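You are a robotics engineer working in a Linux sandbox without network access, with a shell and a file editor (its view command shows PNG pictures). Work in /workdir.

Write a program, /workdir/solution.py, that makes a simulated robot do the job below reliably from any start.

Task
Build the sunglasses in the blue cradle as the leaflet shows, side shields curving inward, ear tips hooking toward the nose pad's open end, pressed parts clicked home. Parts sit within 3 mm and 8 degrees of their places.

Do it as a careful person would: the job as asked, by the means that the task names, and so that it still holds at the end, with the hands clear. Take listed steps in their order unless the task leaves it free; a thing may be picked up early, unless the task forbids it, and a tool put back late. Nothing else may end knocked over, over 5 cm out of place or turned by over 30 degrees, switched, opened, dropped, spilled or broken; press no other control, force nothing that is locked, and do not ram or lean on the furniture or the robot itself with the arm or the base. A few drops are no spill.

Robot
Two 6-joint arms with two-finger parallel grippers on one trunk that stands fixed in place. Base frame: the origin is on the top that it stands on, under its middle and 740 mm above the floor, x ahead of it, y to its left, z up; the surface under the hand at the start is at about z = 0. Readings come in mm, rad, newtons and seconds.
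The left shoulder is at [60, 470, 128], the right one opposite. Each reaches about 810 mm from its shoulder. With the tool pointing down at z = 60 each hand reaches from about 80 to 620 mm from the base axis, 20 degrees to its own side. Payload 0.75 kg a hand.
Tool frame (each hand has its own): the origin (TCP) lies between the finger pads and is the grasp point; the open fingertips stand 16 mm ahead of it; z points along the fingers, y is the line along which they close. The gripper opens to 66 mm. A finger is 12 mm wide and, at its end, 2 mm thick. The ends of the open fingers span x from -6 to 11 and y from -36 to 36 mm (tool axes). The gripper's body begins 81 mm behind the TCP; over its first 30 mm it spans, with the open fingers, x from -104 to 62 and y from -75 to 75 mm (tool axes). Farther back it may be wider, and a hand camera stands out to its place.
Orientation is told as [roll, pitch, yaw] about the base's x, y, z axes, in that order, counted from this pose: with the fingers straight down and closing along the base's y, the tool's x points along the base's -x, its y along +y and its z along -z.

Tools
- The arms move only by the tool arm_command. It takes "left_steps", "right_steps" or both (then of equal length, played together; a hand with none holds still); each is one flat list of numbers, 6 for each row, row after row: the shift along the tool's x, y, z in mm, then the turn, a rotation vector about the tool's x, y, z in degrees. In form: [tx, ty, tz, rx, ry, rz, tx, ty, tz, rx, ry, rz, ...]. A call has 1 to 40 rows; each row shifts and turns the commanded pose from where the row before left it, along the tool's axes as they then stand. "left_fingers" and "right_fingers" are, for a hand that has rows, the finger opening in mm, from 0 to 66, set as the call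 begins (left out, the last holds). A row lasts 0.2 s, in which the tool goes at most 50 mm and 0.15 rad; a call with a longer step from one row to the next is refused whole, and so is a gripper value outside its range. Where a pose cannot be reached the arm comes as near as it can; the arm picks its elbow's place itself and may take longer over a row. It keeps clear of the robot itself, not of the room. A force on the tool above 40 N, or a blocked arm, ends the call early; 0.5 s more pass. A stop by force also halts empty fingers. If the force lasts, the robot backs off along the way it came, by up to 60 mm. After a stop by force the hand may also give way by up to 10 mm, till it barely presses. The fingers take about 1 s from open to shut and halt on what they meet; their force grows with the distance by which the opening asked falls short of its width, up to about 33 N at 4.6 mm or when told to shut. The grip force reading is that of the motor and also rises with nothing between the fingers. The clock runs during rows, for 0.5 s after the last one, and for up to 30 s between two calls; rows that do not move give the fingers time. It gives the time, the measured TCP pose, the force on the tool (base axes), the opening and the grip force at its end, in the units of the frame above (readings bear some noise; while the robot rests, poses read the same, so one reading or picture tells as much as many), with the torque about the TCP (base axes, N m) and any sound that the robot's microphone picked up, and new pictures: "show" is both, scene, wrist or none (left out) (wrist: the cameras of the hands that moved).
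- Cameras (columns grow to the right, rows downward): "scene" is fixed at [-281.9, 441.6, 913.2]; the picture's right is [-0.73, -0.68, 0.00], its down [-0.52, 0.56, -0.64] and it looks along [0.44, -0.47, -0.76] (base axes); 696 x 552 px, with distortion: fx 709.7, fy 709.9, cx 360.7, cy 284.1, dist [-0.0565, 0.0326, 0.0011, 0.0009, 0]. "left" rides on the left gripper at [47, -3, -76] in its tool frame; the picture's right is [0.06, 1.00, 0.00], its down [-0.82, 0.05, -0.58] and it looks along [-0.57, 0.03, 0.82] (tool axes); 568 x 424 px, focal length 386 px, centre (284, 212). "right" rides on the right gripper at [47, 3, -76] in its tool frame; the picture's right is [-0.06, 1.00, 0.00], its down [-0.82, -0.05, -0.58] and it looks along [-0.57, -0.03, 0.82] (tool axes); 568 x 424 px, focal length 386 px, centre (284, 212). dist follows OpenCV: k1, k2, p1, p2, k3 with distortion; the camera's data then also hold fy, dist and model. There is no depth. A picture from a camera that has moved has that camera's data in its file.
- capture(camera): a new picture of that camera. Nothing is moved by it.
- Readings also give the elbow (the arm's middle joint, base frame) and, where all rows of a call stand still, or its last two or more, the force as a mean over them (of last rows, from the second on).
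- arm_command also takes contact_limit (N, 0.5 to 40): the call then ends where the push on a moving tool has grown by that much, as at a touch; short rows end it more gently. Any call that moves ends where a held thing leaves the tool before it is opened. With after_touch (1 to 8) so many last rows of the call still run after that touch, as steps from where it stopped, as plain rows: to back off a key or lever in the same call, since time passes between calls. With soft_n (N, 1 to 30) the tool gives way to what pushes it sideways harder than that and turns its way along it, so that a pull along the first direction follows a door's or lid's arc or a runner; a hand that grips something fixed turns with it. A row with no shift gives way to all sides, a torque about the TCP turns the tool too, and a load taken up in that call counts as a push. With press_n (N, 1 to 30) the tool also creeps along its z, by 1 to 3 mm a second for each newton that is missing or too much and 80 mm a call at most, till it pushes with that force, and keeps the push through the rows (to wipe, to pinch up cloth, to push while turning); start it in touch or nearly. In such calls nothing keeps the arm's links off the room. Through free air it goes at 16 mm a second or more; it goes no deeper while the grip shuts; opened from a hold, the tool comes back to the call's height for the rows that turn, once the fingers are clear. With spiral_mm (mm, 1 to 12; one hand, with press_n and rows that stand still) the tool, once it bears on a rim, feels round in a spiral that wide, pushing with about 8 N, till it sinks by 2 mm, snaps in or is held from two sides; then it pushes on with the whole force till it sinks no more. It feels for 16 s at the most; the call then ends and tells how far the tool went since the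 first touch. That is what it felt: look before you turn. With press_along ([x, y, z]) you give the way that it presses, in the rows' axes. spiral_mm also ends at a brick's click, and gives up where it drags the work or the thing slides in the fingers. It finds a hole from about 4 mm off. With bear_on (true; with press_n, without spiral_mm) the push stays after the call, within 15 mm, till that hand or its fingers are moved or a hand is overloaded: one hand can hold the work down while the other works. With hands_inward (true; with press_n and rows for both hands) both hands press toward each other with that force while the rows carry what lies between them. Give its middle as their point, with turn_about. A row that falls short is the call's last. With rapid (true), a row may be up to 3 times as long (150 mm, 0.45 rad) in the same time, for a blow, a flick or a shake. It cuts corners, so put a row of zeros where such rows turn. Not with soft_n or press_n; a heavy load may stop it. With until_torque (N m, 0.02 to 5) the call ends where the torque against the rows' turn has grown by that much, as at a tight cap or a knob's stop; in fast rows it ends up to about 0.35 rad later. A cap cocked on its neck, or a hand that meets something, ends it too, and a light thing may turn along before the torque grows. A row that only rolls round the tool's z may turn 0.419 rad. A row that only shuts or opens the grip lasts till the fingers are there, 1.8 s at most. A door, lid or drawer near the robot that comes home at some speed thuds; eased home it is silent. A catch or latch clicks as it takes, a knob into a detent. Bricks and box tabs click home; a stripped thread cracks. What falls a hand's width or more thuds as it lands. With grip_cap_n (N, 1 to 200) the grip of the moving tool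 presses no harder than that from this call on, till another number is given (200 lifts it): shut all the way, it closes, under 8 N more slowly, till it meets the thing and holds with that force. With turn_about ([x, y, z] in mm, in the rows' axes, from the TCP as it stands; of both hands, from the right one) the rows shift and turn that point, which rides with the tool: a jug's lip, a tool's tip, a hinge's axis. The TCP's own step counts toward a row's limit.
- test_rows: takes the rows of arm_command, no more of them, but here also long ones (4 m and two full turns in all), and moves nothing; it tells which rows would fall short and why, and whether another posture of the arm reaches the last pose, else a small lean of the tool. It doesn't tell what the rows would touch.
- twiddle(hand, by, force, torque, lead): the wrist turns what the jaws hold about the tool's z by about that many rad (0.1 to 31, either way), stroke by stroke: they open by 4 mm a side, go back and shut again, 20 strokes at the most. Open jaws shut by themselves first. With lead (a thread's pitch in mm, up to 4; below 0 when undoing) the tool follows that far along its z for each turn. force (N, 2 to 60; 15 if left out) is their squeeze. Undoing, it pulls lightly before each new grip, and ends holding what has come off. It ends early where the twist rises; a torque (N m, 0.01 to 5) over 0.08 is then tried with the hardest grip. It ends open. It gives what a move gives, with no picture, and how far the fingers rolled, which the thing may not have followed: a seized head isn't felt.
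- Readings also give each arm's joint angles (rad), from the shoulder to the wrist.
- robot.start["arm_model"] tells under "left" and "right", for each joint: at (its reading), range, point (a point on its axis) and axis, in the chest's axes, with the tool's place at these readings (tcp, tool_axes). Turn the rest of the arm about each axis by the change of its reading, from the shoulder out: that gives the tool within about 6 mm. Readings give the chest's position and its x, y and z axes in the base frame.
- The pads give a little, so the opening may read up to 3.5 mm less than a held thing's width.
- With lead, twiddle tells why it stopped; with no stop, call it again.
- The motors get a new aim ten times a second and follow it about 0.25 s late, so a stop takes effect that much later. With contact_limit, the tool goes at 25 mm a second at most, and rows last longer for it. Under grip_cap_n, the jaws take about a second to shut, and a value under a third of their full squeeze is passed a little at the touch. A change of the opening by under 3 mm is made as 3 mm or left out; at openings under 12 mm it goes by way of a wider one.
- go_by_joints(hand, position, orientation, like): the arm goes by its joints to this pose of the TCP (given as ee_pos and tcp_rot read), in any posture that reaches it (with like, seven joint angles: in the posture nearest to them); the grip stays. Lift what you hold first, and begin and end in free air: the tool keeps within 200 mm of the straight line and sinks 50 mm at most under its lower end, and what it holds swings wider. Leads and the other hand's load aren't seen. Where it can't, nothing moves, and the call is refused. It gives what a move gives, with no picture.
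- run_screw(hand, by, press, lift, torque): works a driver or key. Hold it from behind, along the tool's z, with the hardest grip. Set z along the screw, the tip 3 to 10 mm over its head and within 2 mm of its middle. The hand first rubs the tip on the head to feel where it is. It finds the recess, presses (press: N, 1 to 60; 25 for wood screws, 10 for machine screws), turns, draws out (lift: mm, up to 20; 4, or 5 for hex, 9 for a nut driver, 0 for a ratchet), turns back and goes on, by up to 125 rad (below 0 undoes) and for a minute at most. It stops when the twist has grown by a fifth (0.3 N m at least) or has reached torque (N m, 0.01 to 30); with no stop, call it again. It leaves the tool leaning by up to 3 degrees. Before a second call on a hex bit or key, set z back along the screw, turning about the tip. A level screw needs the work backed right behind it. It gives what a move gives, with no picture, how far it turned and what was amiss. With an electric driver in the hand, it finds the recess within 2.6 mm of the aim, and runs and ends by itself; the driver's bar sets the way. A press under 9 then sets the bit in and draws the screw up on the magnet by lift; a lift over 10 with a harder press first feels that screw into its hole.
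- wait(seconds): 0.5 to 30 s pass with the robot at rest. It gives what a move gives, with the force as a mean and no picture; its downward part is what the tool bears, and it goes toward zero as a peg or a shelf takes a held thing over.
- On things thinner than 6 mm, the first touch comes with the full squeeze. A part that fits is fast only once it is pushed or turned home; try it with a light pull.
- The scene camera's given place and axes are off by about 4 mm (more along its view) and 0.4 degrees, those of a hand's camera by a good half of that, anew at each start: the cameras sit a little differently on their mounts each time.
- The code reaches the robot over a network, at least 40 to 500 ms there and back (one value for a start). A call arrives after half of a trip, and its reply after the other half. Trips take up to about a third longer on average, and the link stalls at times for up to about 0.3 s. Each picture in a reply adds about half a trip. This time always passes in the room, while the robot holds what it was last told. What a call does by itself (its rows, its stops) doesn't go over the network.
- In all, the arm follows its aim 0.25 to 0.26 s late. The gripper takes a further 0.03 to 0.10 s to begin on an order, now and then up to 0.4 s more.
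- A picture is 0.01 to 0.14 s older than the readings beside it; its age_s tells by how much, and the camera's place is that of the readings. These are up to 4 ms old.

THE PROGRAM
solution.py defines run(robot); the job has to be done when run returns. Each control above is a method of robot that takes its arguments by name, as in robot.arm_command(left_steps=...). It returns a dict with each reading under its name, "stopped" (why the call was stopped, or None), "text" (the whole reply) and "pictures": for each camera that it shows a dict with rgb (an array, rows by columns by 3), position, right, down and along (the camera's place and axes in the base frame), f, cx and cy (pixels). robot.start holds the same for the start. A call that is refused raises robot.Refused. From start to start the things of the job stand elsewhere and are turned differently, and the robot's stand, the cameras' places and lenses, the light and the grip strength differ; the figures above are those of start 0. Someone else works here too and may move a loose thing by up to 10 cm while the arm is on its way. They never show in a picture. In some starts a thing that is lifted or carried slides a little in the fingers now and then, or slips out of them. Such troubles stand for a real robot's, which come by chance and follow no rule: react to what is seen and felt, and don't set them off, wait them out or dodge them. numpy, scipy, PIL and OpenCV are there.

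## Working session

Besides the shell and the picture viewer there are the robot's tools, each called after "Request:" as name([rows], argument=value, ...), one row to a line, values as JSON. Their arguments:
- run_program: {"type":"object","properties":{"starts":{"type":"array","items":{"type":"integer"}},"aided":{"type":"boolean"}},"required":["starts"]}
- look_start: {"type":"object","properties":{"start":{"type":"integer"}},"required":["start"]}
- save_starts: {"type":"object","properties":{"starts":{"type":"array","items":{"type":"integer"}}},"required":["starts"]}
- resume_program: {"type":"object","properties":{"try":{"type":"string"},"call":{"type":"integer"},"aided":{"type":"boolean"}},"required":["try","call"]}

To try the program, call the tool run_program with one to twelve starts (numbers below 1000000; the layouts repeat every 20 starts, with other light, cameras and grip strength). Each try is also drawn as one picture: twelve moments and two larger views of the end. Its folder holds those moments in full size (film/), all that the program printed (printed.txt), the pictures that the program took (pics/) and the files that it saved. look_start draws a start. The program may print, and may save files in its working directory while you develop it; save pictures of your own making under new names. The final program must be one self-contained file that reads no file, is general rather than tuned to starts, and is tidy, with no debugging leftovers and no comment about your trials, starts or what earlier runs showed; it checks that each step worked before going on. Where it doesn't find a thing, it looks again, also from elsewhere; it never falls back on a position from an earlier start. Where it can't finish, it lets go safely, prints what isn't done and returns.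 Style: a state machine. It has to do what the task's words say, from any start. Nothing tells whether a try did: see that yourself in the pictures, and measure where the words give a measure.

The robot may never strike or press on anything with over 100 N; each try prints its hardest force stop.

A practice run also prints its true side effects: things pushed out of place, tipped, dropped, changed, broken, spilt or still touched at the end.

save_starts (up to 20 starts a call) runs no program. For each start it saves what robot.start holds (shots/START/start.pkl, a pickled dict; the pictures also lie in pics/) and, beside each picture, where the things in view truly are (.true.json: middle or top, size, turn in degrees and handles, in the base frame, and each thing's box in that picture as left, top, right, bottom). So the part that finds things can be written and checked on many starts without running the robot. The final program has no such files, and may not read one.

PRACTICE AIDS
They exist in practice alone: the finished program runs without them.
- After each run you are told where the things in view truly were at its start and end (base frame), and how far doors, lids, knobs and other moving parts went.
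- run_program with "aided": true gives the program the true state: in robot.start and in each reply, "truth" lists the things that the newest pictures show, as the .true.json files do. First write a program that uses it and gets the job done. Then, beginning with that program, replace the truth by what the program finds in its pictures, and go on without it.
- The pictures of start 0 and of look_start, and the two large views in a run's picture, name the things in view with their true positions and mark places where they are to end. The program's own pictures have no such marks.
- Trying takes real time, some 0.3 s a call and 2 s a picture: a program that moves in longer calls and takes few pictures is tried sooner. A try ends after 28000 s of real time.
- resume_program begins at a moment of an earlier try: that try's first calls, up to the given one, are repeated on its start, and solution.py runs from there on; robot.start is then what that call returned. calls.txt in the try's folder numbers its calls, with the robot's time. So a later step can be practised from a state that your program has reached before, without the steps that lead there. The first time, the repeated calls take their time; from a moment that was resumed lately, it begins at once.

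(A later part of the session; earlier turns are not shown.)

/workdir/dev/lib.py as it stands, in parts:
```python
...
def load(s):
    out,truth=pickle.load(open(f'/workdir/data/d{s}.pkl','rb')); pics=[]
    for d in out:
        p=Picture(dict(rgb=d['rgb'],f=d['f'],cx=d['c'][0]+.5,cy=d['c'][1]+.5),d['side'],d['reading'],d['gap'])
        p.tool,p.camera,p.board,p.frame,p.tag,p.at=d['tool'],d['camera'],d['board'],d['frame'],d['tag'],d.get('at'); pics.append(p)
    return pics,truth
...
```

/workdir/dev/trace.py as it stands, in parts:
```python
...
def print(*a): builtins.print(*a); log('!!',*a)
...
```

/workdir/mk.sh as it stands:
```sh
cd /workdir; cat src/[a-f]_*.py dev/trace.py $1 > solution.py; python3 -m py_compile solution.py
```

Request:
run_program(starts=[1,4,6,12,2,15,18,19,9,14,17,13], aided=true)

```text
start 1: the program ran to its end; ended at 668 s after 486 calls; force stops 0; side effects: none; picture: runs/051_start1/film.png
truly, at the start (base frame, mm): black side shield middle [263.0, -40.0, 20.0], turned 22.0 degrees; black side shield middle [103.0, -93.0, 20.0], turned 42.0 degrees; brown lens middle [120.0, 100.0, 23.0], turned -90.0 degrees; red temple arm middle [230.0, -163.0, 59.0], turned -90.0 degrees; yellow ear tip middle [222.0, 175.0, 39.0], turned -90.0 degrees; brown lens middle [120.0, -160.0, 23.0], turned -90.0 degrees; blue temple arm middle [230.0, 107.0, 59.0], turned -90.0 degrees; green ear tip middle [222.0, -235.0, 39.0], turned -90.0 degrees; orange nose pad middle [75.0, 155.0, 14.0], turned -133.0 degrees; white frame front middle [195.0, -30.0, 24.0], turned -90.0 degrees; sunglasses board middle [175.0, -30.0, 17.0], turned -90.0 degrees; sunglasses leaflet middle [474.0, -151.0, 133.0], turned -106.0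 degrees
truly, at the end (base frame, mm): black side shield middle [199.0, 34.0, 41.0], turned 90.0 degrees; black side shield middle [104.0, -93.0, 20.0], turned 42.0 degrees; brown lens middle [120.0, 100.0, 23.0], turned -90.0 degrees; red temple arm middle [200.0, 37.0, 71.0], turned -91.0 degrees; yellow ear tip middle [222.0, 175.0, 39.0], turned -90.0 degrees; brown lens middle [120.0, -160.0, 23.0], turned -90.0 degrees; blue temple arm middle [230.0, 106.0, 59.0], turned -90.0 degrees; green ear tip middle [222.0, -235.0, 39.0], turned -90.0 degrees; orange nose pad middle [194.0, -30.0, 30.0], turned -89.0 degrees; sunglasses leaflet middle [474.0, -151.0, 133.0], turned -106.0 degrees; white frame front middle [196.0, -29.0, 24.0], turned -90.0 degrees; sunglasses board middle [175.0, -30.0, 17.0], turned -90.0 degrees
nose pad: injected drop
left shield: injected drop
The sunglasses are built.

start 4: the program ran to its end; ended at 854 s after 516 calls; force stops 0; side effects: none; picture: runs/051_start4/film.png
truly, at the start (base frame, mm): black side shield middle [260.0, 68.0, 20.0], turned -113.0 degrees; black side shield middle [271.0, -106.0, 20.0], turned -52.0 degrees; brown lens middle [120.0, 100.0, 23.0], turned -90.0 degrees; red temple arm middle [230.0, -163.0, 59.0], turned -90.0 degrees; yellow ear tip middle [222.0, 175.0, 39.0], turned -90.0 degrees; brown lens middle [120.0, -160.0, 23.0], turned -90.0 degrees; blue temple arm middle [230.0, 107.0, 59.0], turned -90.0 degrees; green ear tip middle [222.0, -235.0, 39.0], turned -90.0 degrees; orange nose pad middle [88.0, -110.0, 14.0], turned -92.0 degrees; white frame front middle [195.0, -30.0, 24.0], turned -90.0 degrees; sunglasses board middle [175.0, -30.0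, 17.0], turned -90.0 degrees; sunglasses leaflet middle [498.0, 20.0, 133.0], turned -103.0 degrees
truly, at the end (base frame, mm): black side shield middle [200.0, 32.0, 41.0], turned 90.0 degrees; black side shield middle [271.0, -106.0, 20.0], turned -52.0 degrees; brown lens middle [120.0, 100.0, 23.0], turned -90.0 degrees; red temple arm middle [199.0, 36.0, 71.0], turned -91.0 degrees; yellow ear tip middle [222.0, 175.0, 39.0], turned -90.0 degrees; brown lens middle [120.0, -160.0, 23.0], turned -90.0 degrees; blue temple arm middle [230.0, 106.0, 59.0], turned -90.0 degrees; green ear tip middle [222.0, -235.0, 39.0], turned -90.0 degrees; orange nose pad middle [194.0, -31.0, 30.0], turned -87.0 degrees; white frame front middle [195.0, -31.0, 24.0], turned -90.0 degrees; sunglasses board middle [175.0, -30.0, 17.0], turned -90.0 degrees
nose pad: injected drop
left shield: injected drop
The sunglasses are built.

start 6: the program ran to its end; ended at 893 s after 565 calls; force stops 0; side effects: none; picture: runs/051_start6/film.png
truly, at the start (base frame, mm): black side shield middle [55.0, 249.0, 9.0], turned -50.0 degrees; black side shield middle [69.0, -261.0, 9.0], turned -117.0 degrees; brown lens middle [120.0, 150.0, 23.0], turned -90.0 degrees; red temple arm middle [230.0, -113.0, 59.0], turned -90.0 degrees; yellow ear tip middle [222.0, 225.0, 39.0], turned -90.0 degrees; brown lens middle [120.0, -110.0, 23.0], turned -90.0 degrees; blue temple arm middle [230.0, 157.0, 59.0], turned -90.0 degrees; green ear tip middle [222.0, -185.0, 39.0], turned -90.0 degrees; orange nose pad middle [278.0, 179.0, 13.0], turned 103.0 degrees
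truly, at the end (base frame, mm): black side shield middle [200.0, 83.0, 41.0], turned 90.0 degrees; brown lens middle [120.0, 150.0, 23.0], turned -90.0 degrees; red temple arm middle [200.0, 87.0, 71.0], turned -91.0 degrees; yellow ear tip middle [221.0, 225.0, 39.0], turned -90.0 degrees; brown lens middle [120.0, -110.0, 23.0], turned -90.0 degrees; blue temple arm middle [230.0, 157.0, 59.0], turned -90.0 degrees; orange nose pad middle [193.0, 20.0, 30.0], turned -90.0 degrees; white frame front middle [195.0, 20.0, 24.0], turned -91.0 degrees; sunglasses board middle [175.0, 20.0, 17.0], turned -90.0 degrees
nose pad: injected drop
left shield: injected drop
The sunglasses are built.

start 12: the program ran to its end; ended at 1070 s after 705 calls; force stops 0; side effects: none; picture: runs/051_start12/film.png
truly, at the start (base frame, mm): black side shield middle [122.0, 146.0, 20.0], turned -78.0 degrees; black side shield middle [171.0, -266.0, 20.0], turned -6.0 degrees; brown lens middle [120.0, 100.0, 23.0], turned -90.0 degrees; red temple arm middle [230.0, -163.0, 59.0], turned -90.0 degrees; yellow ear tip middle [222.0, 175.0, 39.0], turned -90.0 degrees; brown lens middle [120.0, -160.0, 23.0], turned -90.0 degrees; blue temple arm middle [230.0, 107.0, 59.0], turned -90.0 degrees; green ear tip middle [222.0, -235.0, 39.0], turned -90.0 degrees; orange nose pad middle [178.0, 113.0, 14.0], turned -11.0 degrees
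truly, at the end (base frame, mm): black side shield middle [199.0, 34.0, 41.0], turned 90.0 degrees; black side shield middle [171.0, -266.0, 20.0], turned -6.0 degrees; brown lens middle [120.0, 100.0, 23.0], turned -90.0 degrees; red temple arm middle [199.0, 37.0, 71.0], turned -90.0 degrees; yellow ear tip middle [222.0, 175.0, 39.0], turned -90.0 degrees; brown lens middle [120.0, -160.0, 23.0], turned -90.0 degrees; blue temple arm middle [230.0, 106.0, 59.0], turned -90.0 degrees; green ear tip middle [222.0, -235.0, 39.0], turned -90.0 degrees; orange nose pad middle [194.0, -29.0, 30.0], turned -90.0 degrees; white frame front middle [195.0, -30.0, 24.0], turned -90.0 degrees; sunglasses board middle [175.0, -30.0, 17.0], turned -90.0 degrees
nose pad: injected drop
left shield: injected drop
The sunglasses are built.

start 2: the program ran to its end; ended at 1447 s after 924 calls; force stops 0; side effects: none; picture: runs/051_start2/film.png
truly, at the start (base frame, mm): black side shield middle [90.0, 270.0, 20.0], turned -45.0 degrees; black side shield middle [301.0, -198.0, 7.0], turned -34.0 degrees; brown lens middle [120.0, 200.0, 23.0], turned -90.0 degrees; red temple arm middle [230.0, -63.0, 59.0], turned -90.0 degrees; yellow ear tip middle [222.0, 275.0, 39.0], turned -90.0 degrees; brown lens middle [120.0, -60.0, 23.0], turned -90.0 degrees; blue temple arm middle [230.0, 207.0, 59.0], turned -90.0 degrees; green ear tip middle [222.0, -135.0, 39.0], turned -90.0 degrees; orange nose pad middle [127.0, -159.0, 14.0], turned 20.0 degrees; sunglasses leaflet middle [421.0, 122.0, 133.0], turned -91.0 degrees
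truly, at the end (base frame, mm): black side shield middle [89.0, 270.0, 20.0], turned -45.0 degrees; black side shield middle [301.0, -198.0, 7.0], turned -34.0 degrees; brown lens middle [119.0, 200.0, 23.0], turned -90.0 degrees; red temple arm middle [199.0, 136.0, 71.0], turned -89.0 degrees; yellow ear tip middle [191.0, 136.0, 130.0], turned -92.0 degrees; brown lens middle [119.0, -60.0, 23.0], turned -90.0 degrees; blue temple arm middle [197.0, 3.0, 71.0], turned -92.0 degrees; green ear tip middle [189.0, 4.0, 130.0], turned -90.0 degrees; orange nose pad middle [126.0, -159.0, 14.0], turned 20.0 degrees; sunglasses leaflet middle [421.0, 122.0, 133.0], turned -91.0 degrees; white frame front middle [194.0, 70.0, 24.0], turned -91.0 degrees; sunglasses board middle [174.0, 70.0, 17.0], turned -90.0 degrees
yellow ear tip: injected drop
green ear tip: injected drop
green ear tip: it is not where it was
The sunglasses are built.

start 15: the program ran to its end; ended at 831 s after 510 calls; force stops 0; side effects: none; picture: runs/051_start15/film.png
truly, at the start (base frame, mm): black side shield middle [96.0, 174.0, 20.0], turned 14.0 degrees; brown lens middle [120.0, 100.0, 23.0], turned -90.0 degrees; red temple arm middle [230.0, -163.0, 59.0], turned -90.0 degrees; yellow ear tip middle [222.0, 175.0, 39.0], turned -90.0 degrees; brown lens middle [120.0, -160.0, 23.0], turned -90.0 degrees; blue temple arm middle [230.0, 107.0, 59.0], turned -90.0 degrees; green ear tip middle [222.0, -235.0, 39.0], turned -90.0 degrees; orange nose pad middle [273.0, -139.0, 14.0], turned -140.0 degrees; white frame front middle [195.0, -30.0, 24.0], turned -90.0 degrees; sunglasses leaflet middle [476.0, -81.0, 133.0], turned -84.0 degrees; sunglasses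 board middle [175.0, -30.0, 17.0], turned -90.0 degrees
truly, at the end (base frame, mm): black side shield middle [96.0, 174.0, 20.0], turned 14.0 degrees; brown lens middle [120.0, 100.0, 23.0], turned -90.0 degrees; red temple arm middle [198.0, 36.0, 71.0], turned -89.0 degrees; yellow ear tip middle [190.0, 36.0, 130.0], turned -89.0 degrees; brown lens middle [120.0, -160.0, 23.0], turned -90.0 degrees; blue temple arm middle [200.0, -96.0, 71.0], turned -88.0 degrees; green ear tip middle [192.0, -96.0, 130.0], turned -90.0 degrees; orange nose pad middle [273.0, -139.0, 14.0], turned -140.0 degrees; sunglasses leaflet middle [476.0, -81.0, 133.0], turned -84.0 degrees; white frame front middle [195.0, -30.0, 24.0], turned -89.0 degrees; sunglasses board middle [175.0, -30.0, 17.0], turned -90.0 degrees
yellow ear tip: injected drop
green ear tip: injected drop
The sunglasses are built.

start 18: the program ran to its end; ended at 833 s after 557 calls; force stops 0; side effects: none; picture: runs/051_start18/film.png
truly, at the start (base frame, mm): black side shield middle [166.0, 247.0, 20.0], turned -153.0 degrees; black side shield middle [92.0, -239.0, 18.0], turned 162.0 degrees; brown lens middle [120.0, 150.0, 23.0], turned -90.0 degrees; red temple arm middle [230.0, -113.0, 59.0], turned -90.0 degrees; yellow ear tip middle [222.0, 225.0, 39.0], turned -90.0 degrees; brown lens middle [120.0, -110.0, 23.0], turned -90.0 degrees; blue temple arm middle [230.0, 157.0, 59.0], turned -90.0 degrees; green ear tip middle [222.0, -185.0, 39.0], turned -90.0 degrees; orange nose pad middle [277.0, 166.0, 14.0], turned -113.0 degrees
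truly, at the end (base frame, mm): black side shield middle [166.0, 246.0, 20.0], turned -153.0 degrees; black side shield middle [91.0, -240.0, 18.0], turned 162.0 degrees; brown lens middle [120.0, 150.0, 23.0], turned -90.0 degrees; red temple arm middle [199.0, 86.0, 71.0], turned -90.0 degrees; yellow ear tip middle [190.0, 86.0, 130.0], turned -90.0 degrees; brown lens middle [120.0, -110.0, 23.0], turned -90.0 degrees; blue temple arm middle [199.0, -47.0, 71.0], turned -90.0 degrees; green ear tip middle [190.0, -46.0, 130.0], turned -91.0 degrees; orange nose pad middle [278.0, 165.0, 14.0], turned -114.0 degrees; white frame front middle [195.0, 20.0, 24.0], turned -90.0 degrees; sunglasses board middle [175.0, 20.0, 17.0], turned -90.0 degrees
yellow ear tip: injected drop
green ear tip: injected drop
The sunglasses are built.

start 19: the program ran to its end; ended at 719 s after 526 calls; force stops 0; side effects: none; picture: runs/051_start19/film.png
truly, at the start (base frame, mm): black side shield middle [215.0, 343.0, 9.0], turned -161.0 degrees; black side shield middle [100.0, -9.0, 20.0], turned -112.0 degrees; brown lens middle [120.0, 200.0, 23.0], turned -90.0 degrees; red temple arm middle [230.0, -63.0, 59.0], turned -90.0 degrees; yellow ear tip middle [222.0, 275.0, 39.0], turned -90.0 degrees; brown lens middle [120.0, -60.0, 23.0], turned -90.0 degrees; blue temple arm middle [230.0, 207.0, 59.0], turned -90.0 degrees; green ear tip middle [222.0, -135.0, 39.0], turned -90.0 degrees; orange nose pad middle [106.0, 325.0, 12.0], turned -1.0 degrees
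truly, at the end (base frame, mm): black side shield middle [215.0, 343.0, 9.0], turned -161.0 degrees; black side shield middle [99.0, -9.0, 20.0], turned -113.0 degrees; brown lens middle [119.0, 200.0, 23.0], turned -90.0 degrees; red temple arm middle [199.0, 136.0, 71.0], turned -89.0 degrees; yellow ear tip middle [191.0, 136.0, 130.0], turned -90.0 degrees; brown lens middle [119.0, -60.0, 23.0], turned -90.0 degrees; blue temple arm middle [197.0, 4.0, 71.0], turned -91.0 degrees; green ear tip middle [189.0, 4.0, 130.0], turned -91.0 degrees; orange nose pad middle [106.0, 325.0, 12.0], turned 0.0 degrees; white frame front middle [194.0, 70.0, 24.0], turned -91.0 degrees; sunglasses board middle [174.0, 70.0, 17.0], turned -90.0 degrees; sunglasses leaflet middle [468.0, 34.0, 133.0], turned -102.0 degrees
yellow ear tip: injected drop
green ear tip: injected drop
The sunglasses are built.

start 9: the program ran to its end; ended at 1531 s after 912 calls; force stops 0; side effects: none; picture: runs/051_start9/film.png
truly, at the start (base frame, mm): black side shield middle [299.0, -29.0, 9.0], turned 36.0 degrees; black side shield middle [287.0, -133.0, 17.0], turned -148.0 degrees; brown lens middle [120.0, 100.0, 23.0], turned -90.0 degrees; red temple arm middle [230.0, -163.0, 59.0], turned -90.0 degrees; yellow ear tip middle [222.0, 175.0, 39.0], turned -90.0 degrees; brown lens middle [120.0, -160.0, 23.0], turned -90.0 degrees; blue temple arm middle [230.0, 107.0, 59.0], turned -90.0 degrees; green ear tip middle [222.0, -235.0, 39.0], turned -90.0 degrees; orange nose pad middle [273.0, 80.0, 14.0], turned -143.0 degrees; sunglasses leaflet middle [443.0, -43.0, 133.0], turned -96.0 degrees; white frame front middle [195.0, -30.0, 24.0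], turned -90.0 degrees; sunglasses board middle [175.0, -30.0, 17.0], turned -90.0 degrees
truly, at the end (base frame, mm): black side shield middle [299.0, -29.0, 9.0], turned 36.0 degrees; black side shield middle [297.0, -131.0, 11.0], turned -161.0 degrees; brown lens middle [120.0, 100.0, 23.0], turned -90.0 degrees; red temple arm middle [198.0, 36.0, 71.0], turned -89.0 degrees; yellow ear tip middle [222.0, 175.0, 39.0], turned -90.0 degrees; brown lens middle [120.0, -160.0, 23.0], turned -90.0 degrees; blue temple arm middle [200.0, -96.0, 71.0], turned -90.0 degrees; green ear tip middle [222.0, -235.0, 39.0], turned -90.0 degrees; orange nose pad middle [273.0, 80.0, 14.0], turned -143.0 degrees; white frame front middle [195.0, -30.0, 24.0], turned -89.0 degrees; sunglasses leaflet middle [443.0, -43.0, 133.0], turned -96.0 degrees; sunglasses board middle [175.0, -30.0, 17.0], turned -90.0 degrees
red temple: injected drop
red temple: the fingers did not close on it
red temple: a move ended early: stopped in row 18 (right hand): the held thing left the tool; the commanded pose is now the measured one
blue temple: injected drop
blue temple: the fingers did not close on it
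The sunglasses are built.

start 14: the program ran to its end; ended at 600 s after 424 calls; force stops 0; side effects: none; picture: runs/051_start14/film.png
truly, at the start (base frame, mm): black side shield middle [134.0, 221.0, 20.0], turned -37.0 degrees; black side shield middle [147.0, -274.0, 20.0], turned 64.0 degrees; brown lens middle [120.0, 100.0, 23.0], turned -90.0 degrees; red temple arm middle [230.0, -163.0, 59.0], turned -90.0 degrees; yellow ear tip middle [222.0, 175.0, 39.0], turned -90.0 degrees; brown lens middle [120.0, -160.0, 23.0], turned -90.0 degrees; blue temple arm middle [230.0, 107.0, 59.0], turned -90.0 degrees; green ear tip middle [222.0, -235.0, 39.0], turned -90.0 degrees; orange nose pad middle [235.0, -126.0, 14.0], turned 93.0 degrees; white frame front middle [195.0, -30.0, 24.0], turned -90.0 degrees; sunglasses board middle [175.0, -30.0, 17.0], turned -90.0 degrees; sunglasses leaflet middle [513.0, 7.0, 133.0], turned -84.0 degrees
truly, at the end (base frame, mm): black side shield middle [134.0, 221.0, 20.0], turned -37.0 degrees; black side shield middle [147.0, -274.0, 20.0], turned 64.0 degrees; brown lens middle [120.0, 100.0, 23.0], turned -89.0 degrees; red temple arm middle [200.0, 37.0, 71.0], turned -93.0 degrees; yellow ear tip middle [222.0, 175.0, 39.0], turned -90.0 degrees; brown lens middle [120.0, -160.0, 23.0], turned -90.0 degrees; blue temple arm middle [200.0, -95.0, 71.0], turned 89.0 degrees; green ear tip middle [222.0, -235.0, 39.0], turned -90.0 degrees; orange nose pad middle [235.0, -126.0, 14.0], turned 93.0 degrees; white frame front middle [196.0, -29.0, 24.0], turned -90.0 degrees; sunglasses board middle [175.0, -30.0, 17.0], turned -90.0 degrees
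red temple: injected drop
blue temple: injected drop
The sunglasses are built.

start 17: the program ran to its end; ended at 1054 s after 967 calls; force stops 0; side effects: none; picture: runs/051_start17/film.png
truly, at the start (base frame, mm): black side shield middle [241.0, 291.0, 9.0], turned -82.0 degrees; black side shield middle [272.0, 106.0, 20.0], turned -129.0 degrees; brown lens middle [120.0, 150.0, 23.0], turned -90.0 degrees; red temple arm middle [230.0, -113.0, 59.0], turned -90.0 degrees; yellow ear tip middle [222.0, 225.0, 39.0], turned -90.0 degrees; brown lens middle [120.0, -110.0, 23.0], turned -90.0 degrees; blue temple arm middle [230.0, 157.0, 59.0], turned -90.0 degrees; orange nose pad middle [221.0, 189.0, 14.0], turned -95.0 degrees; sunglasses leaflet middle [452.0, 67.0, 133.0], turned -78.0 degrees; white frame front middle [195.0, 20.0, 24.0], turned -90.0 degrees; sunglasses board middle [175.0, 20.0, 17.0], turned -90.0 degrees
truly, at the end (base frame, mm): black side shield middle [241.0, 291.0, 9.0], turned -82.0 degrees; black side shield middle [272.0, 106.0, 20.0], turned -128.0 degrees; brown lens middle [120.0, 150.0, 23.0], turned -90.0 degrees; red temple arm middle [199.0, 87.0, 71.0], turned -90.0 degrees; yellow ear tip middle [222.0, 225.0, 39.0], turned -90.0 degrees; orange nose pad middle [221.0, 189.0, 14.0], turned -95.0 degrees; sunglasses leaflet middle [452.0, 67.0, 133.0], turned -78.0 degrees
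red temple: injected drop
red temple: it is not where it was
blue temple: injected drop
The sunglasses are built.

start 13: the program ran to its end; ended at 586 s after 302 calls; force stops 0; side effects: none; picture: runs/051_start13/film.png
truly, at the start (base frame, mm): black side shield middle [103.0, 187.0, 20.0], turned -10.0 degrees; black side shield middle [264.0, -10.0, 20.0], turned 119.0 degrees; brown lens middle [120.0, 100.0, 23.0], turned -90.0 degrees; red temple arm middle [230.0, -163.0, 59.0], turned -90.0 degrees; yellow ear tip middle [222.0, 175.0, 39.0], turned -90.0 degrees; brown lens middle [120.0, -160.0, 23.0], turned -90.0 degrees; blue temple arm middle [230.0, 107.0, 59.0], turned -90.0 degrees; green ear tip middle [222.0, -235.0, 39.0], turned -90.0 degrees; orange nose pad middle [266.0, 196.0, 14.0], turned -9.0 degrees; sunglasses leaflet middle [459.0, -141.0, 133.0], turned -84.0 degrees
truly, at the end (base frame, mm): black side shield middle [103.0, 187.0, 20.0], turned -11.0 degrees; black side shield middle [264.0, -10.0, 20.0], turned 119.0 degrees; brown lens middle [196.0, 4.0, 23.0], turned -105.0 degrees; red temple arm middle [230.0, -164.0, 59.0], turned -90.0 degrees; yellow ear tip middle [222.0, 175.0, 39.0], turned -90.0 degrees; brown lens middle [196.0, -64.0, 23.0], turned -128.0 degrees; blue temple arm middle [230.0, 106.0, 59.0], turned -90.0 degrees; green ear tip middle [222.0, -235.0, 39.0], turned -90.0 degrees; orange nose pad middle [266.0, 196.0, 14.0], turned -9.0 degrees; sunglasses leaflet middle [459.0, -141.0, 133.0], turned -84.0 degrees; white frame front middle [196.0, -30.0, 24.0], turned -90.0 degrees; sunglasses board middle [175.0, -30.0, 17.0], turned -90.0 degrees
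left lens: injected drop
right lens: injected drop
The sunglasses are built.
```

```bash
cd /workdir; tail -8 runs/051_start17/log.txt | cut -c1-150; sed -n '/== choose \[left lens\]/,/== choose \[nose/p' runs/048_start233/log.txt | cut -c1-160 | head -56
```

```text
== check [blue temple] t=1048 call=473 cpu=183 wall=00:07:58
 pic 98 R True [(0, 0.87, 553)] board [190.21 17.98] -0.1 frame [0.23 0.37 0.05]
 track blue moved [0.24 -1.07 0.82] [-0.55 -0.16 0.05] at [4.38 -67.56 20.82] out 0.91/0.94 filled 0.97
== choose [blue temple] t=1049 call=474 cpu=183 wall=00:08:00
== finish [blue temple] t=1049 call=474 cpu=183 wall=00:08:00
 travel right to [260. -400. 230.] err [1.7 0.2 3.8]
!! The sunglasses are built.
end t 1054.0 calls 475 pics 98 cpu 183
== choose [left lens] t=101 call=38 cpu=17 wall=21:49:41
 travel left to [260. 400. 230.] err [0.6 -0.4 2.9]
 plan left pinch [1. 0. 0.] 42 tilt 0>0 cost 3.2 
== pick [left lens] t=112 call=39 cpu=18 wall=21:49:53
 grip 58 -> 57.9
 travel left to [122. 96. 79.] err [1.8 -4.6 7.2]
 lower left 0.2 err [0.27 -0.64] rot [-0.75 -0.01 0.1 ] n 0 F [-0.5 10.2 0.6] gap 57.9
 pic 17 L True [(0, 0.78, 387)] board [197.48 -30.2 ] 0.2 frame [0.02 0.1 -0. ]
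 track brown moved [-0.21 0.06 -0.56] [2.23 0.01 -0. ] at [-75.24 130.03 20.31] out 1.00/1.00 filled 1.00
 lower left 3.5 err [-0.79 3.63] rot [1.05 0.06 0.08] n 3 F [0.6 -2. 3.9] gap 57.9
 pic 18 L True [(0, 0.84, 309)] board [197.42 -30.22] 0.2 frame [0.04 0.1 -0. ]
 track brown moved [0.06 0.31 0.09] [-0.8 0.02 0. ] at [-75.2 130.31 20.39] out 1.00/1.00 filled 1.00
 lower left 0.4 err [-0.07 -0.68] rot [0.07 -0.01 0.12] n 5 F [1. -2.2 4. ] gap 57.9
 grip 0 -> 40.5
== lift [left lens] t=133 call=53 cpu=19 wall=21:50:18
 pic 19 L True [(0, 0.91, 125)] board [197.37 -30.19] 0.2 frame [0.04 0.11 -0. ]
 track brown moved [0.08 -0.23 -0.2 ] [0.19 0.22 0.01] at [-75.07 130.47 20.51] out 0.94/0.96 filled 1.00
 rise 30 n 5 worst [0.37 1.21] gap 40.2
 pic 20 L True [(0, 0.85, 272)] board [197.19 -29.83] 0.2 frame [0.08 -0.01 0.14]
 track brown moved [0.03 0.01 -0.28] [-0.23 0.24 0.01] at [-74.89 130.47 52.85] out 0.94/0.94 filled 1.00
== carry [left lens] t=141 call=60 cpu=19 wall=21:50:35
 travel left to [197. 2. 87.] err [2.2 -4.2 8.9]
== insert [left lens] t=144 call=62 cpu=20 wall=21:50:40
 lower left -0.4 err [-0.33 -1.2 ] rot [-0.39 0.09 -0.08] n 2 F [1.9 -9.1 1.8] gap 40.2
 pic 21 L True [(0, 0.83, 378)] board [197.28 -30.01] 0.2 frame [-0.02 0.08 0.08]
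 track brown moved [-0.01 0.07 -0.05] [0.02 0.07 0. ] at [0.05 35.06 39. ] out 0.95/0.97 filled 1.00
 lower left 0.5 err [-0.07 -0.39] rot [0.04 0.28 -0.01] n 4 F [0.7 -2.4 4.5] gap 40.2
 pic 22 L True [(0, 0.82, 355)] board [197.26 -30.02] 0.2 frame [-0.04 0.11 0.06]
 track brown moved [0.03 0.07 0. ] [0.14 0.15 0. ] at [0.24 34.39 28.91] out 0.97/0.97 filled 1.00
 lower left 0.2 err [-0.44 -0.4 ] rot [-0.06 0.21 0. ] n 2 F [-0.2 0.8 3.7] gap 40.2
 steps -0.7,-0.1,-2.1/5 -0.4,-0.4,-0.2/4
 lower left 0.2 err [-0.44 -0.4 ] rot [-0.06 0.21 0. ] n 0 F [-0.2 0.8 3.7] gap 40.2
 steps 
 lower left 0.2 err [-0.44 -0.4 ] rot [-0.06 0.21 0. ] n 0 F [-0.2 0.8 3.7] gap 40.2
 grip 66 -> 65.9
 rise 30 n 6 worst [1.16 1.2 ] gap 65.9
== check [left lens] t=163 call=79 cpu=21 wall=21:51:08
 pic 23 L True [(0, 0.86, 493)] board [197.41 -30.48] 0.2 frame [0.07 0.45 -0.03]
 track brown moved [-0.07 -0.56 -0.83] [0.72 -0.02 -0. ] at [-0.07 33.46 20.17] out 1.00/1.00 filled 1.00
== press [left lens] t=164 call=80 cpu=21 wall=21:51:11
 touch left [197.38 3.96 25. ] [0. 0. 0.] tilt 0
 grip 0 -> 0.0
 travel left to [197. 1. 81.] err [0.6 -3.5 8. ]
 lower left 3.0 err [-0.15 0.53] rot [-0.24 0.03 -0.08] n 2 F [0. -2.3 5. ] gap 0.0
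 pic 24 L True [(0, 0.81, 161)] board [197.47 -30.35] 0.2 frame [0.05 0.36 -0.01]
 lower left -0.5 err [0.04 -0.24] rot [-0.43 0.05 -0.08] n 3 F [0.5 -0.3 4.7] gap 0.0
 reply ['heard: snap']
 lower left 4.8 err [-0.12 -0.03] rot [-0.42 -0.07 -0.19] n 9 F [3.2 -8.9 9.5] gap 0.0
 steps -0.2,0.3,-6.9/5 -0.1,0.3,-5.8/8 -0.2,0.8,-5.7/12 -0.1,0.8,-5.6/10 -0.1,0.7,-5.6/11 -0.0,0.5,-5.5/16 -0.0,0.4,-5.4/16 -0.1,0.1,-4.7/21 -0.1,-0.0,-4.8/10
 rise 30 n 5 worst [0.7 1.17] gap 0.0
== check [left lens] t=190 call=103 cpu=21 wall=21:51:53
 pic 25 L True [(0, 0.85, 168)] board [197.73 -30.11] 0.3 frame [-0.11 0.42 0.18]
 track brown moved [-0.05 -0.09 -1.93] [-0.69 -0.46 -0. ] at [-0.04 33.88 19.07] out 1.00/1.00 filled 1.00
== choose [left lens] t=191 call=104 cpu=22 wall=21:51:55
 travel left to [260. 400. 230.] err [1.5 -0.8 2.8]
 plan right pinch [1. 0. 0.] 42 tilt 0>0 cost 2.7 
```

```bash
cd /workdir; sed -n '/== pick \[right lens\]/,/== choose \[nose/p' runs/048_start239/log.txt | cut -c1-160 | head -50; ls runs/048_start233/*.txt runs/048_start233/*.json 2>/dev/null | head; cat shots/0/pics/*scene*.true.json 2>/dev/null | python3 -c "
import json,sys
d=json.load(sys.stdin)
for t in (d if isinstance(d,list) else d['things']):
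    if 'lens' in t['name']: print(t)"
```

```text
== pick [right lens] t=230 call=104 cpu=22 wall=21:52:34
 grip 58 -> 58.0
 travel right to [123. -58. 79.] err [1.5 3.7 7.5]
 lower left -0.1 err [1.14 1.51] rot [0.88 -0.15 0.01] n 0 F [-2. -10.6 1.2] gap 58.0
 pic 26 R True [(0, 0.98, 434)] board [193.34 70.84] 1.0 frame [-0.32 0.33 0.05]
 track brown moved [-0.05 -0.09 -0.7 ] [-1.59 1.17 0. ] at [-74.87 -130.42 19.96] out 1.00/1.00 filled 1.00
 lower left 0.5 err [-0.14 0.23] rot [-0.45 0.04 -0.07] n 3 F [0. 5.8 3.2] gap 58.0
 pic 27 R True [(0, 0.99, 345)] board [193.42 70.87] 1.0 frame [-0.32 0.28 0.03]
 track brown moved [-0. -0.01 -0.23] [0.27 -0.35 0. ] at [-74.84 -130.38 19.73] out 1.00/1.00 filled 1.00
 lower left -0.4 err [-0.4 0.94] rot [-0.49 0.01 -0.05] n 5 F [0.8 1.7 4.1] gap 58.0
 grip 0 -> 40.8
== lift [right lens] t=252 call=118 cpu=23 wall=21:52:59
 pic 28 R True [(0, 1.0, 197)] board [193.42 71.01] 1.0 frame [-0.32 0.23 0.03]
 track brown moved [0.08 -0.07 -0.03] [0.83 0.22 -0.02] at [-73.26 -132.04 19.48] out 0.86/0.86 filled 1.00
 rise 30 n 5 worst [0.28 1.66] gap 40.8
 pic 29 R True [(0, 0.97, 319)] board [193.53 71.08] 1.1 frame [-0.18 0.27 -0.01]
 track brown moved [0.03 0.01 -0.1 ] [0.12 -0.16 0. ] at [-73.32 -130.37 51.5 ] out 0.89/0.89 filled 1.00
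== carry [right lens] t=260 call=125 cpu=23 wall=21:53:16
 travel right to [195. 39. 87.] err [0.7 2.2 10.6]
== insert [right lens] t=264 call=127 cpu=24 wall=21:53:22
 lower left 1.6 err [-0.07 0.88] rot [0.05 -0.02 -0.07] n 2 F [2.6 7.8 3. ] gap 40.0
 pic 30 R True [(0, 0.9, 267)] board [193.33 70.72] 1.0 frame [0.01 0.48 -0. ]
 track brown moved [0.04 0.03 -0.16] [-0.14 0.55 0. ] at [-0.17 -34.09 41.79] out 0.95/0.95 filled 1.00
 lower left -0.5 err [0.34 -0.16] rot [-0.27 -0.28 0.31] n 4 F [0.7 0.4 4. ] gap 40.0
 pic 31 R True [(0, 0.94, 228)] board [193.38 70.75] 1.0 frame [-0.05 0.51 0.01]
 track brown moved [0.02 -0.01 0.01] [-0.61 0.14 -0. ] at [-0.75 -34.15 28.49] out 0.93/0.93 filled 1.00
 lower left -0.1 err [0.67 0.43] rot [0.45 -0.01 0.31] n 2 F [-0.8 -0.4 4.3] gap 40.0
 steps 1.0,0.7,-0.7/4 0.7,0.4,0.1/4
 lower left -0.1 err [0.67 0.43] rot [0.45 -0.01 0.31] n 0 F [-0.8 -0.4 4.3] gap 40.0
 steps 
 lower left -0.1 err [0.67 0.43] rot [0.45 -0.01 0.31] n 0 F [-0.8 -0.4 4.3] gap 40.0
 grip 66 -> 66.0
 rise 30 n 5 worst [1.73 0.75] gap 66.0
== check [right lens] t=284 call=143 cpu=24 wall=21:53:50
 pic 32 R True [(0, 0.94, 410)] board [193.58 70.52] 1.1 frame [-0.21 0.77 -0.06]
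 track brown moved [0.57 0.37 -0.78] [-0.87 0.43 -0. ] at [0.56 -33.67 20.22] out 1.00/1.00 filled 1.00
== press [right lens] t=286 call=144 cpu=25 wall=21:53:52
 touch right [193.96 37.3 25.13] [0. 0. 0.] tilt 0
 grip 0 -> 0.0
 travel right to [196. 40. 81.] err [1.7 3.9 15.2]
 lower left 2.3 err [0.38 -0.58] rot [-0.04 -0.21 0.08] n 2 F [4.8 17. -0.4] gap 0.0
 pic 33 R True [(0, 0.89, 220)] board [193.42 70.47] 1.1 frame [-0.15 0.8 -0.07]
 lower left 0.5 err [0.11 -0.95] rot [-0.45 0.2 0.23] n 9 F [-1. -4.8 3.2] gap 0.0
 reply ['heard: snap']
 lower left 4.4 err [0.77 -0.13] rot [-0.47 -0.08 0.12] n 10 F [1.9 7. 8.9] gap 0.0
 steps 0.1,-0.5,-7.7/5 0.4,-0.1,-5.4/5 0.4,-0.3,-5.3/8 0.4,-0.3,-5.3/8 0.4,-0.3,-5.2/8 0.4,-0.2,-5.2/15 0.4,-0.3,-5.2/15 0.4,-0.3,-5.0/15 0.7,-0.0,-4.4/21 0.8,-
 rise 30 n 5 worst [0.94 1.24] gap 0.0
== check [right lens] t=321 call=174 cpu=25 wall=21:54:41
 pic 34 R True [(0, 0.9, 242)] board [193.63 70.44] 1.1 frame [-0.05 0.84 -0.01]
 track brown moved [0.04 0.02 -1.98] [0.61 -1.2 0. ] at [0.08 -33.96 19.02] out 1.00/1.00 filled 0.99
runs/048_start233/calls.txt
runs/048_start233/log.txt
runs/048_start233/printed.txt
{'name': 'brown lens', 'centre': [120.0, 100.0, 23.0], 'size': [42.0, 42.0, 4.0], 'yaw': -90.0, 'tilt': 0, 'foot_top_z': [21.0, 25.0], 'box': [308, 393, 337, 420]}
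{'name': 'brown lens', 'centre': [120.0, -160.0, 23.0], 'size': [42.0, 42.0, 4.0], 'yaw': -90.0, 'tilt': 0, 'foot_top_z': [21.0, 25.0], 'box': [423, 293, 450, 314]}
```

```bash
cd /workdir; sh mk.sh
```

```text
(no output)
```

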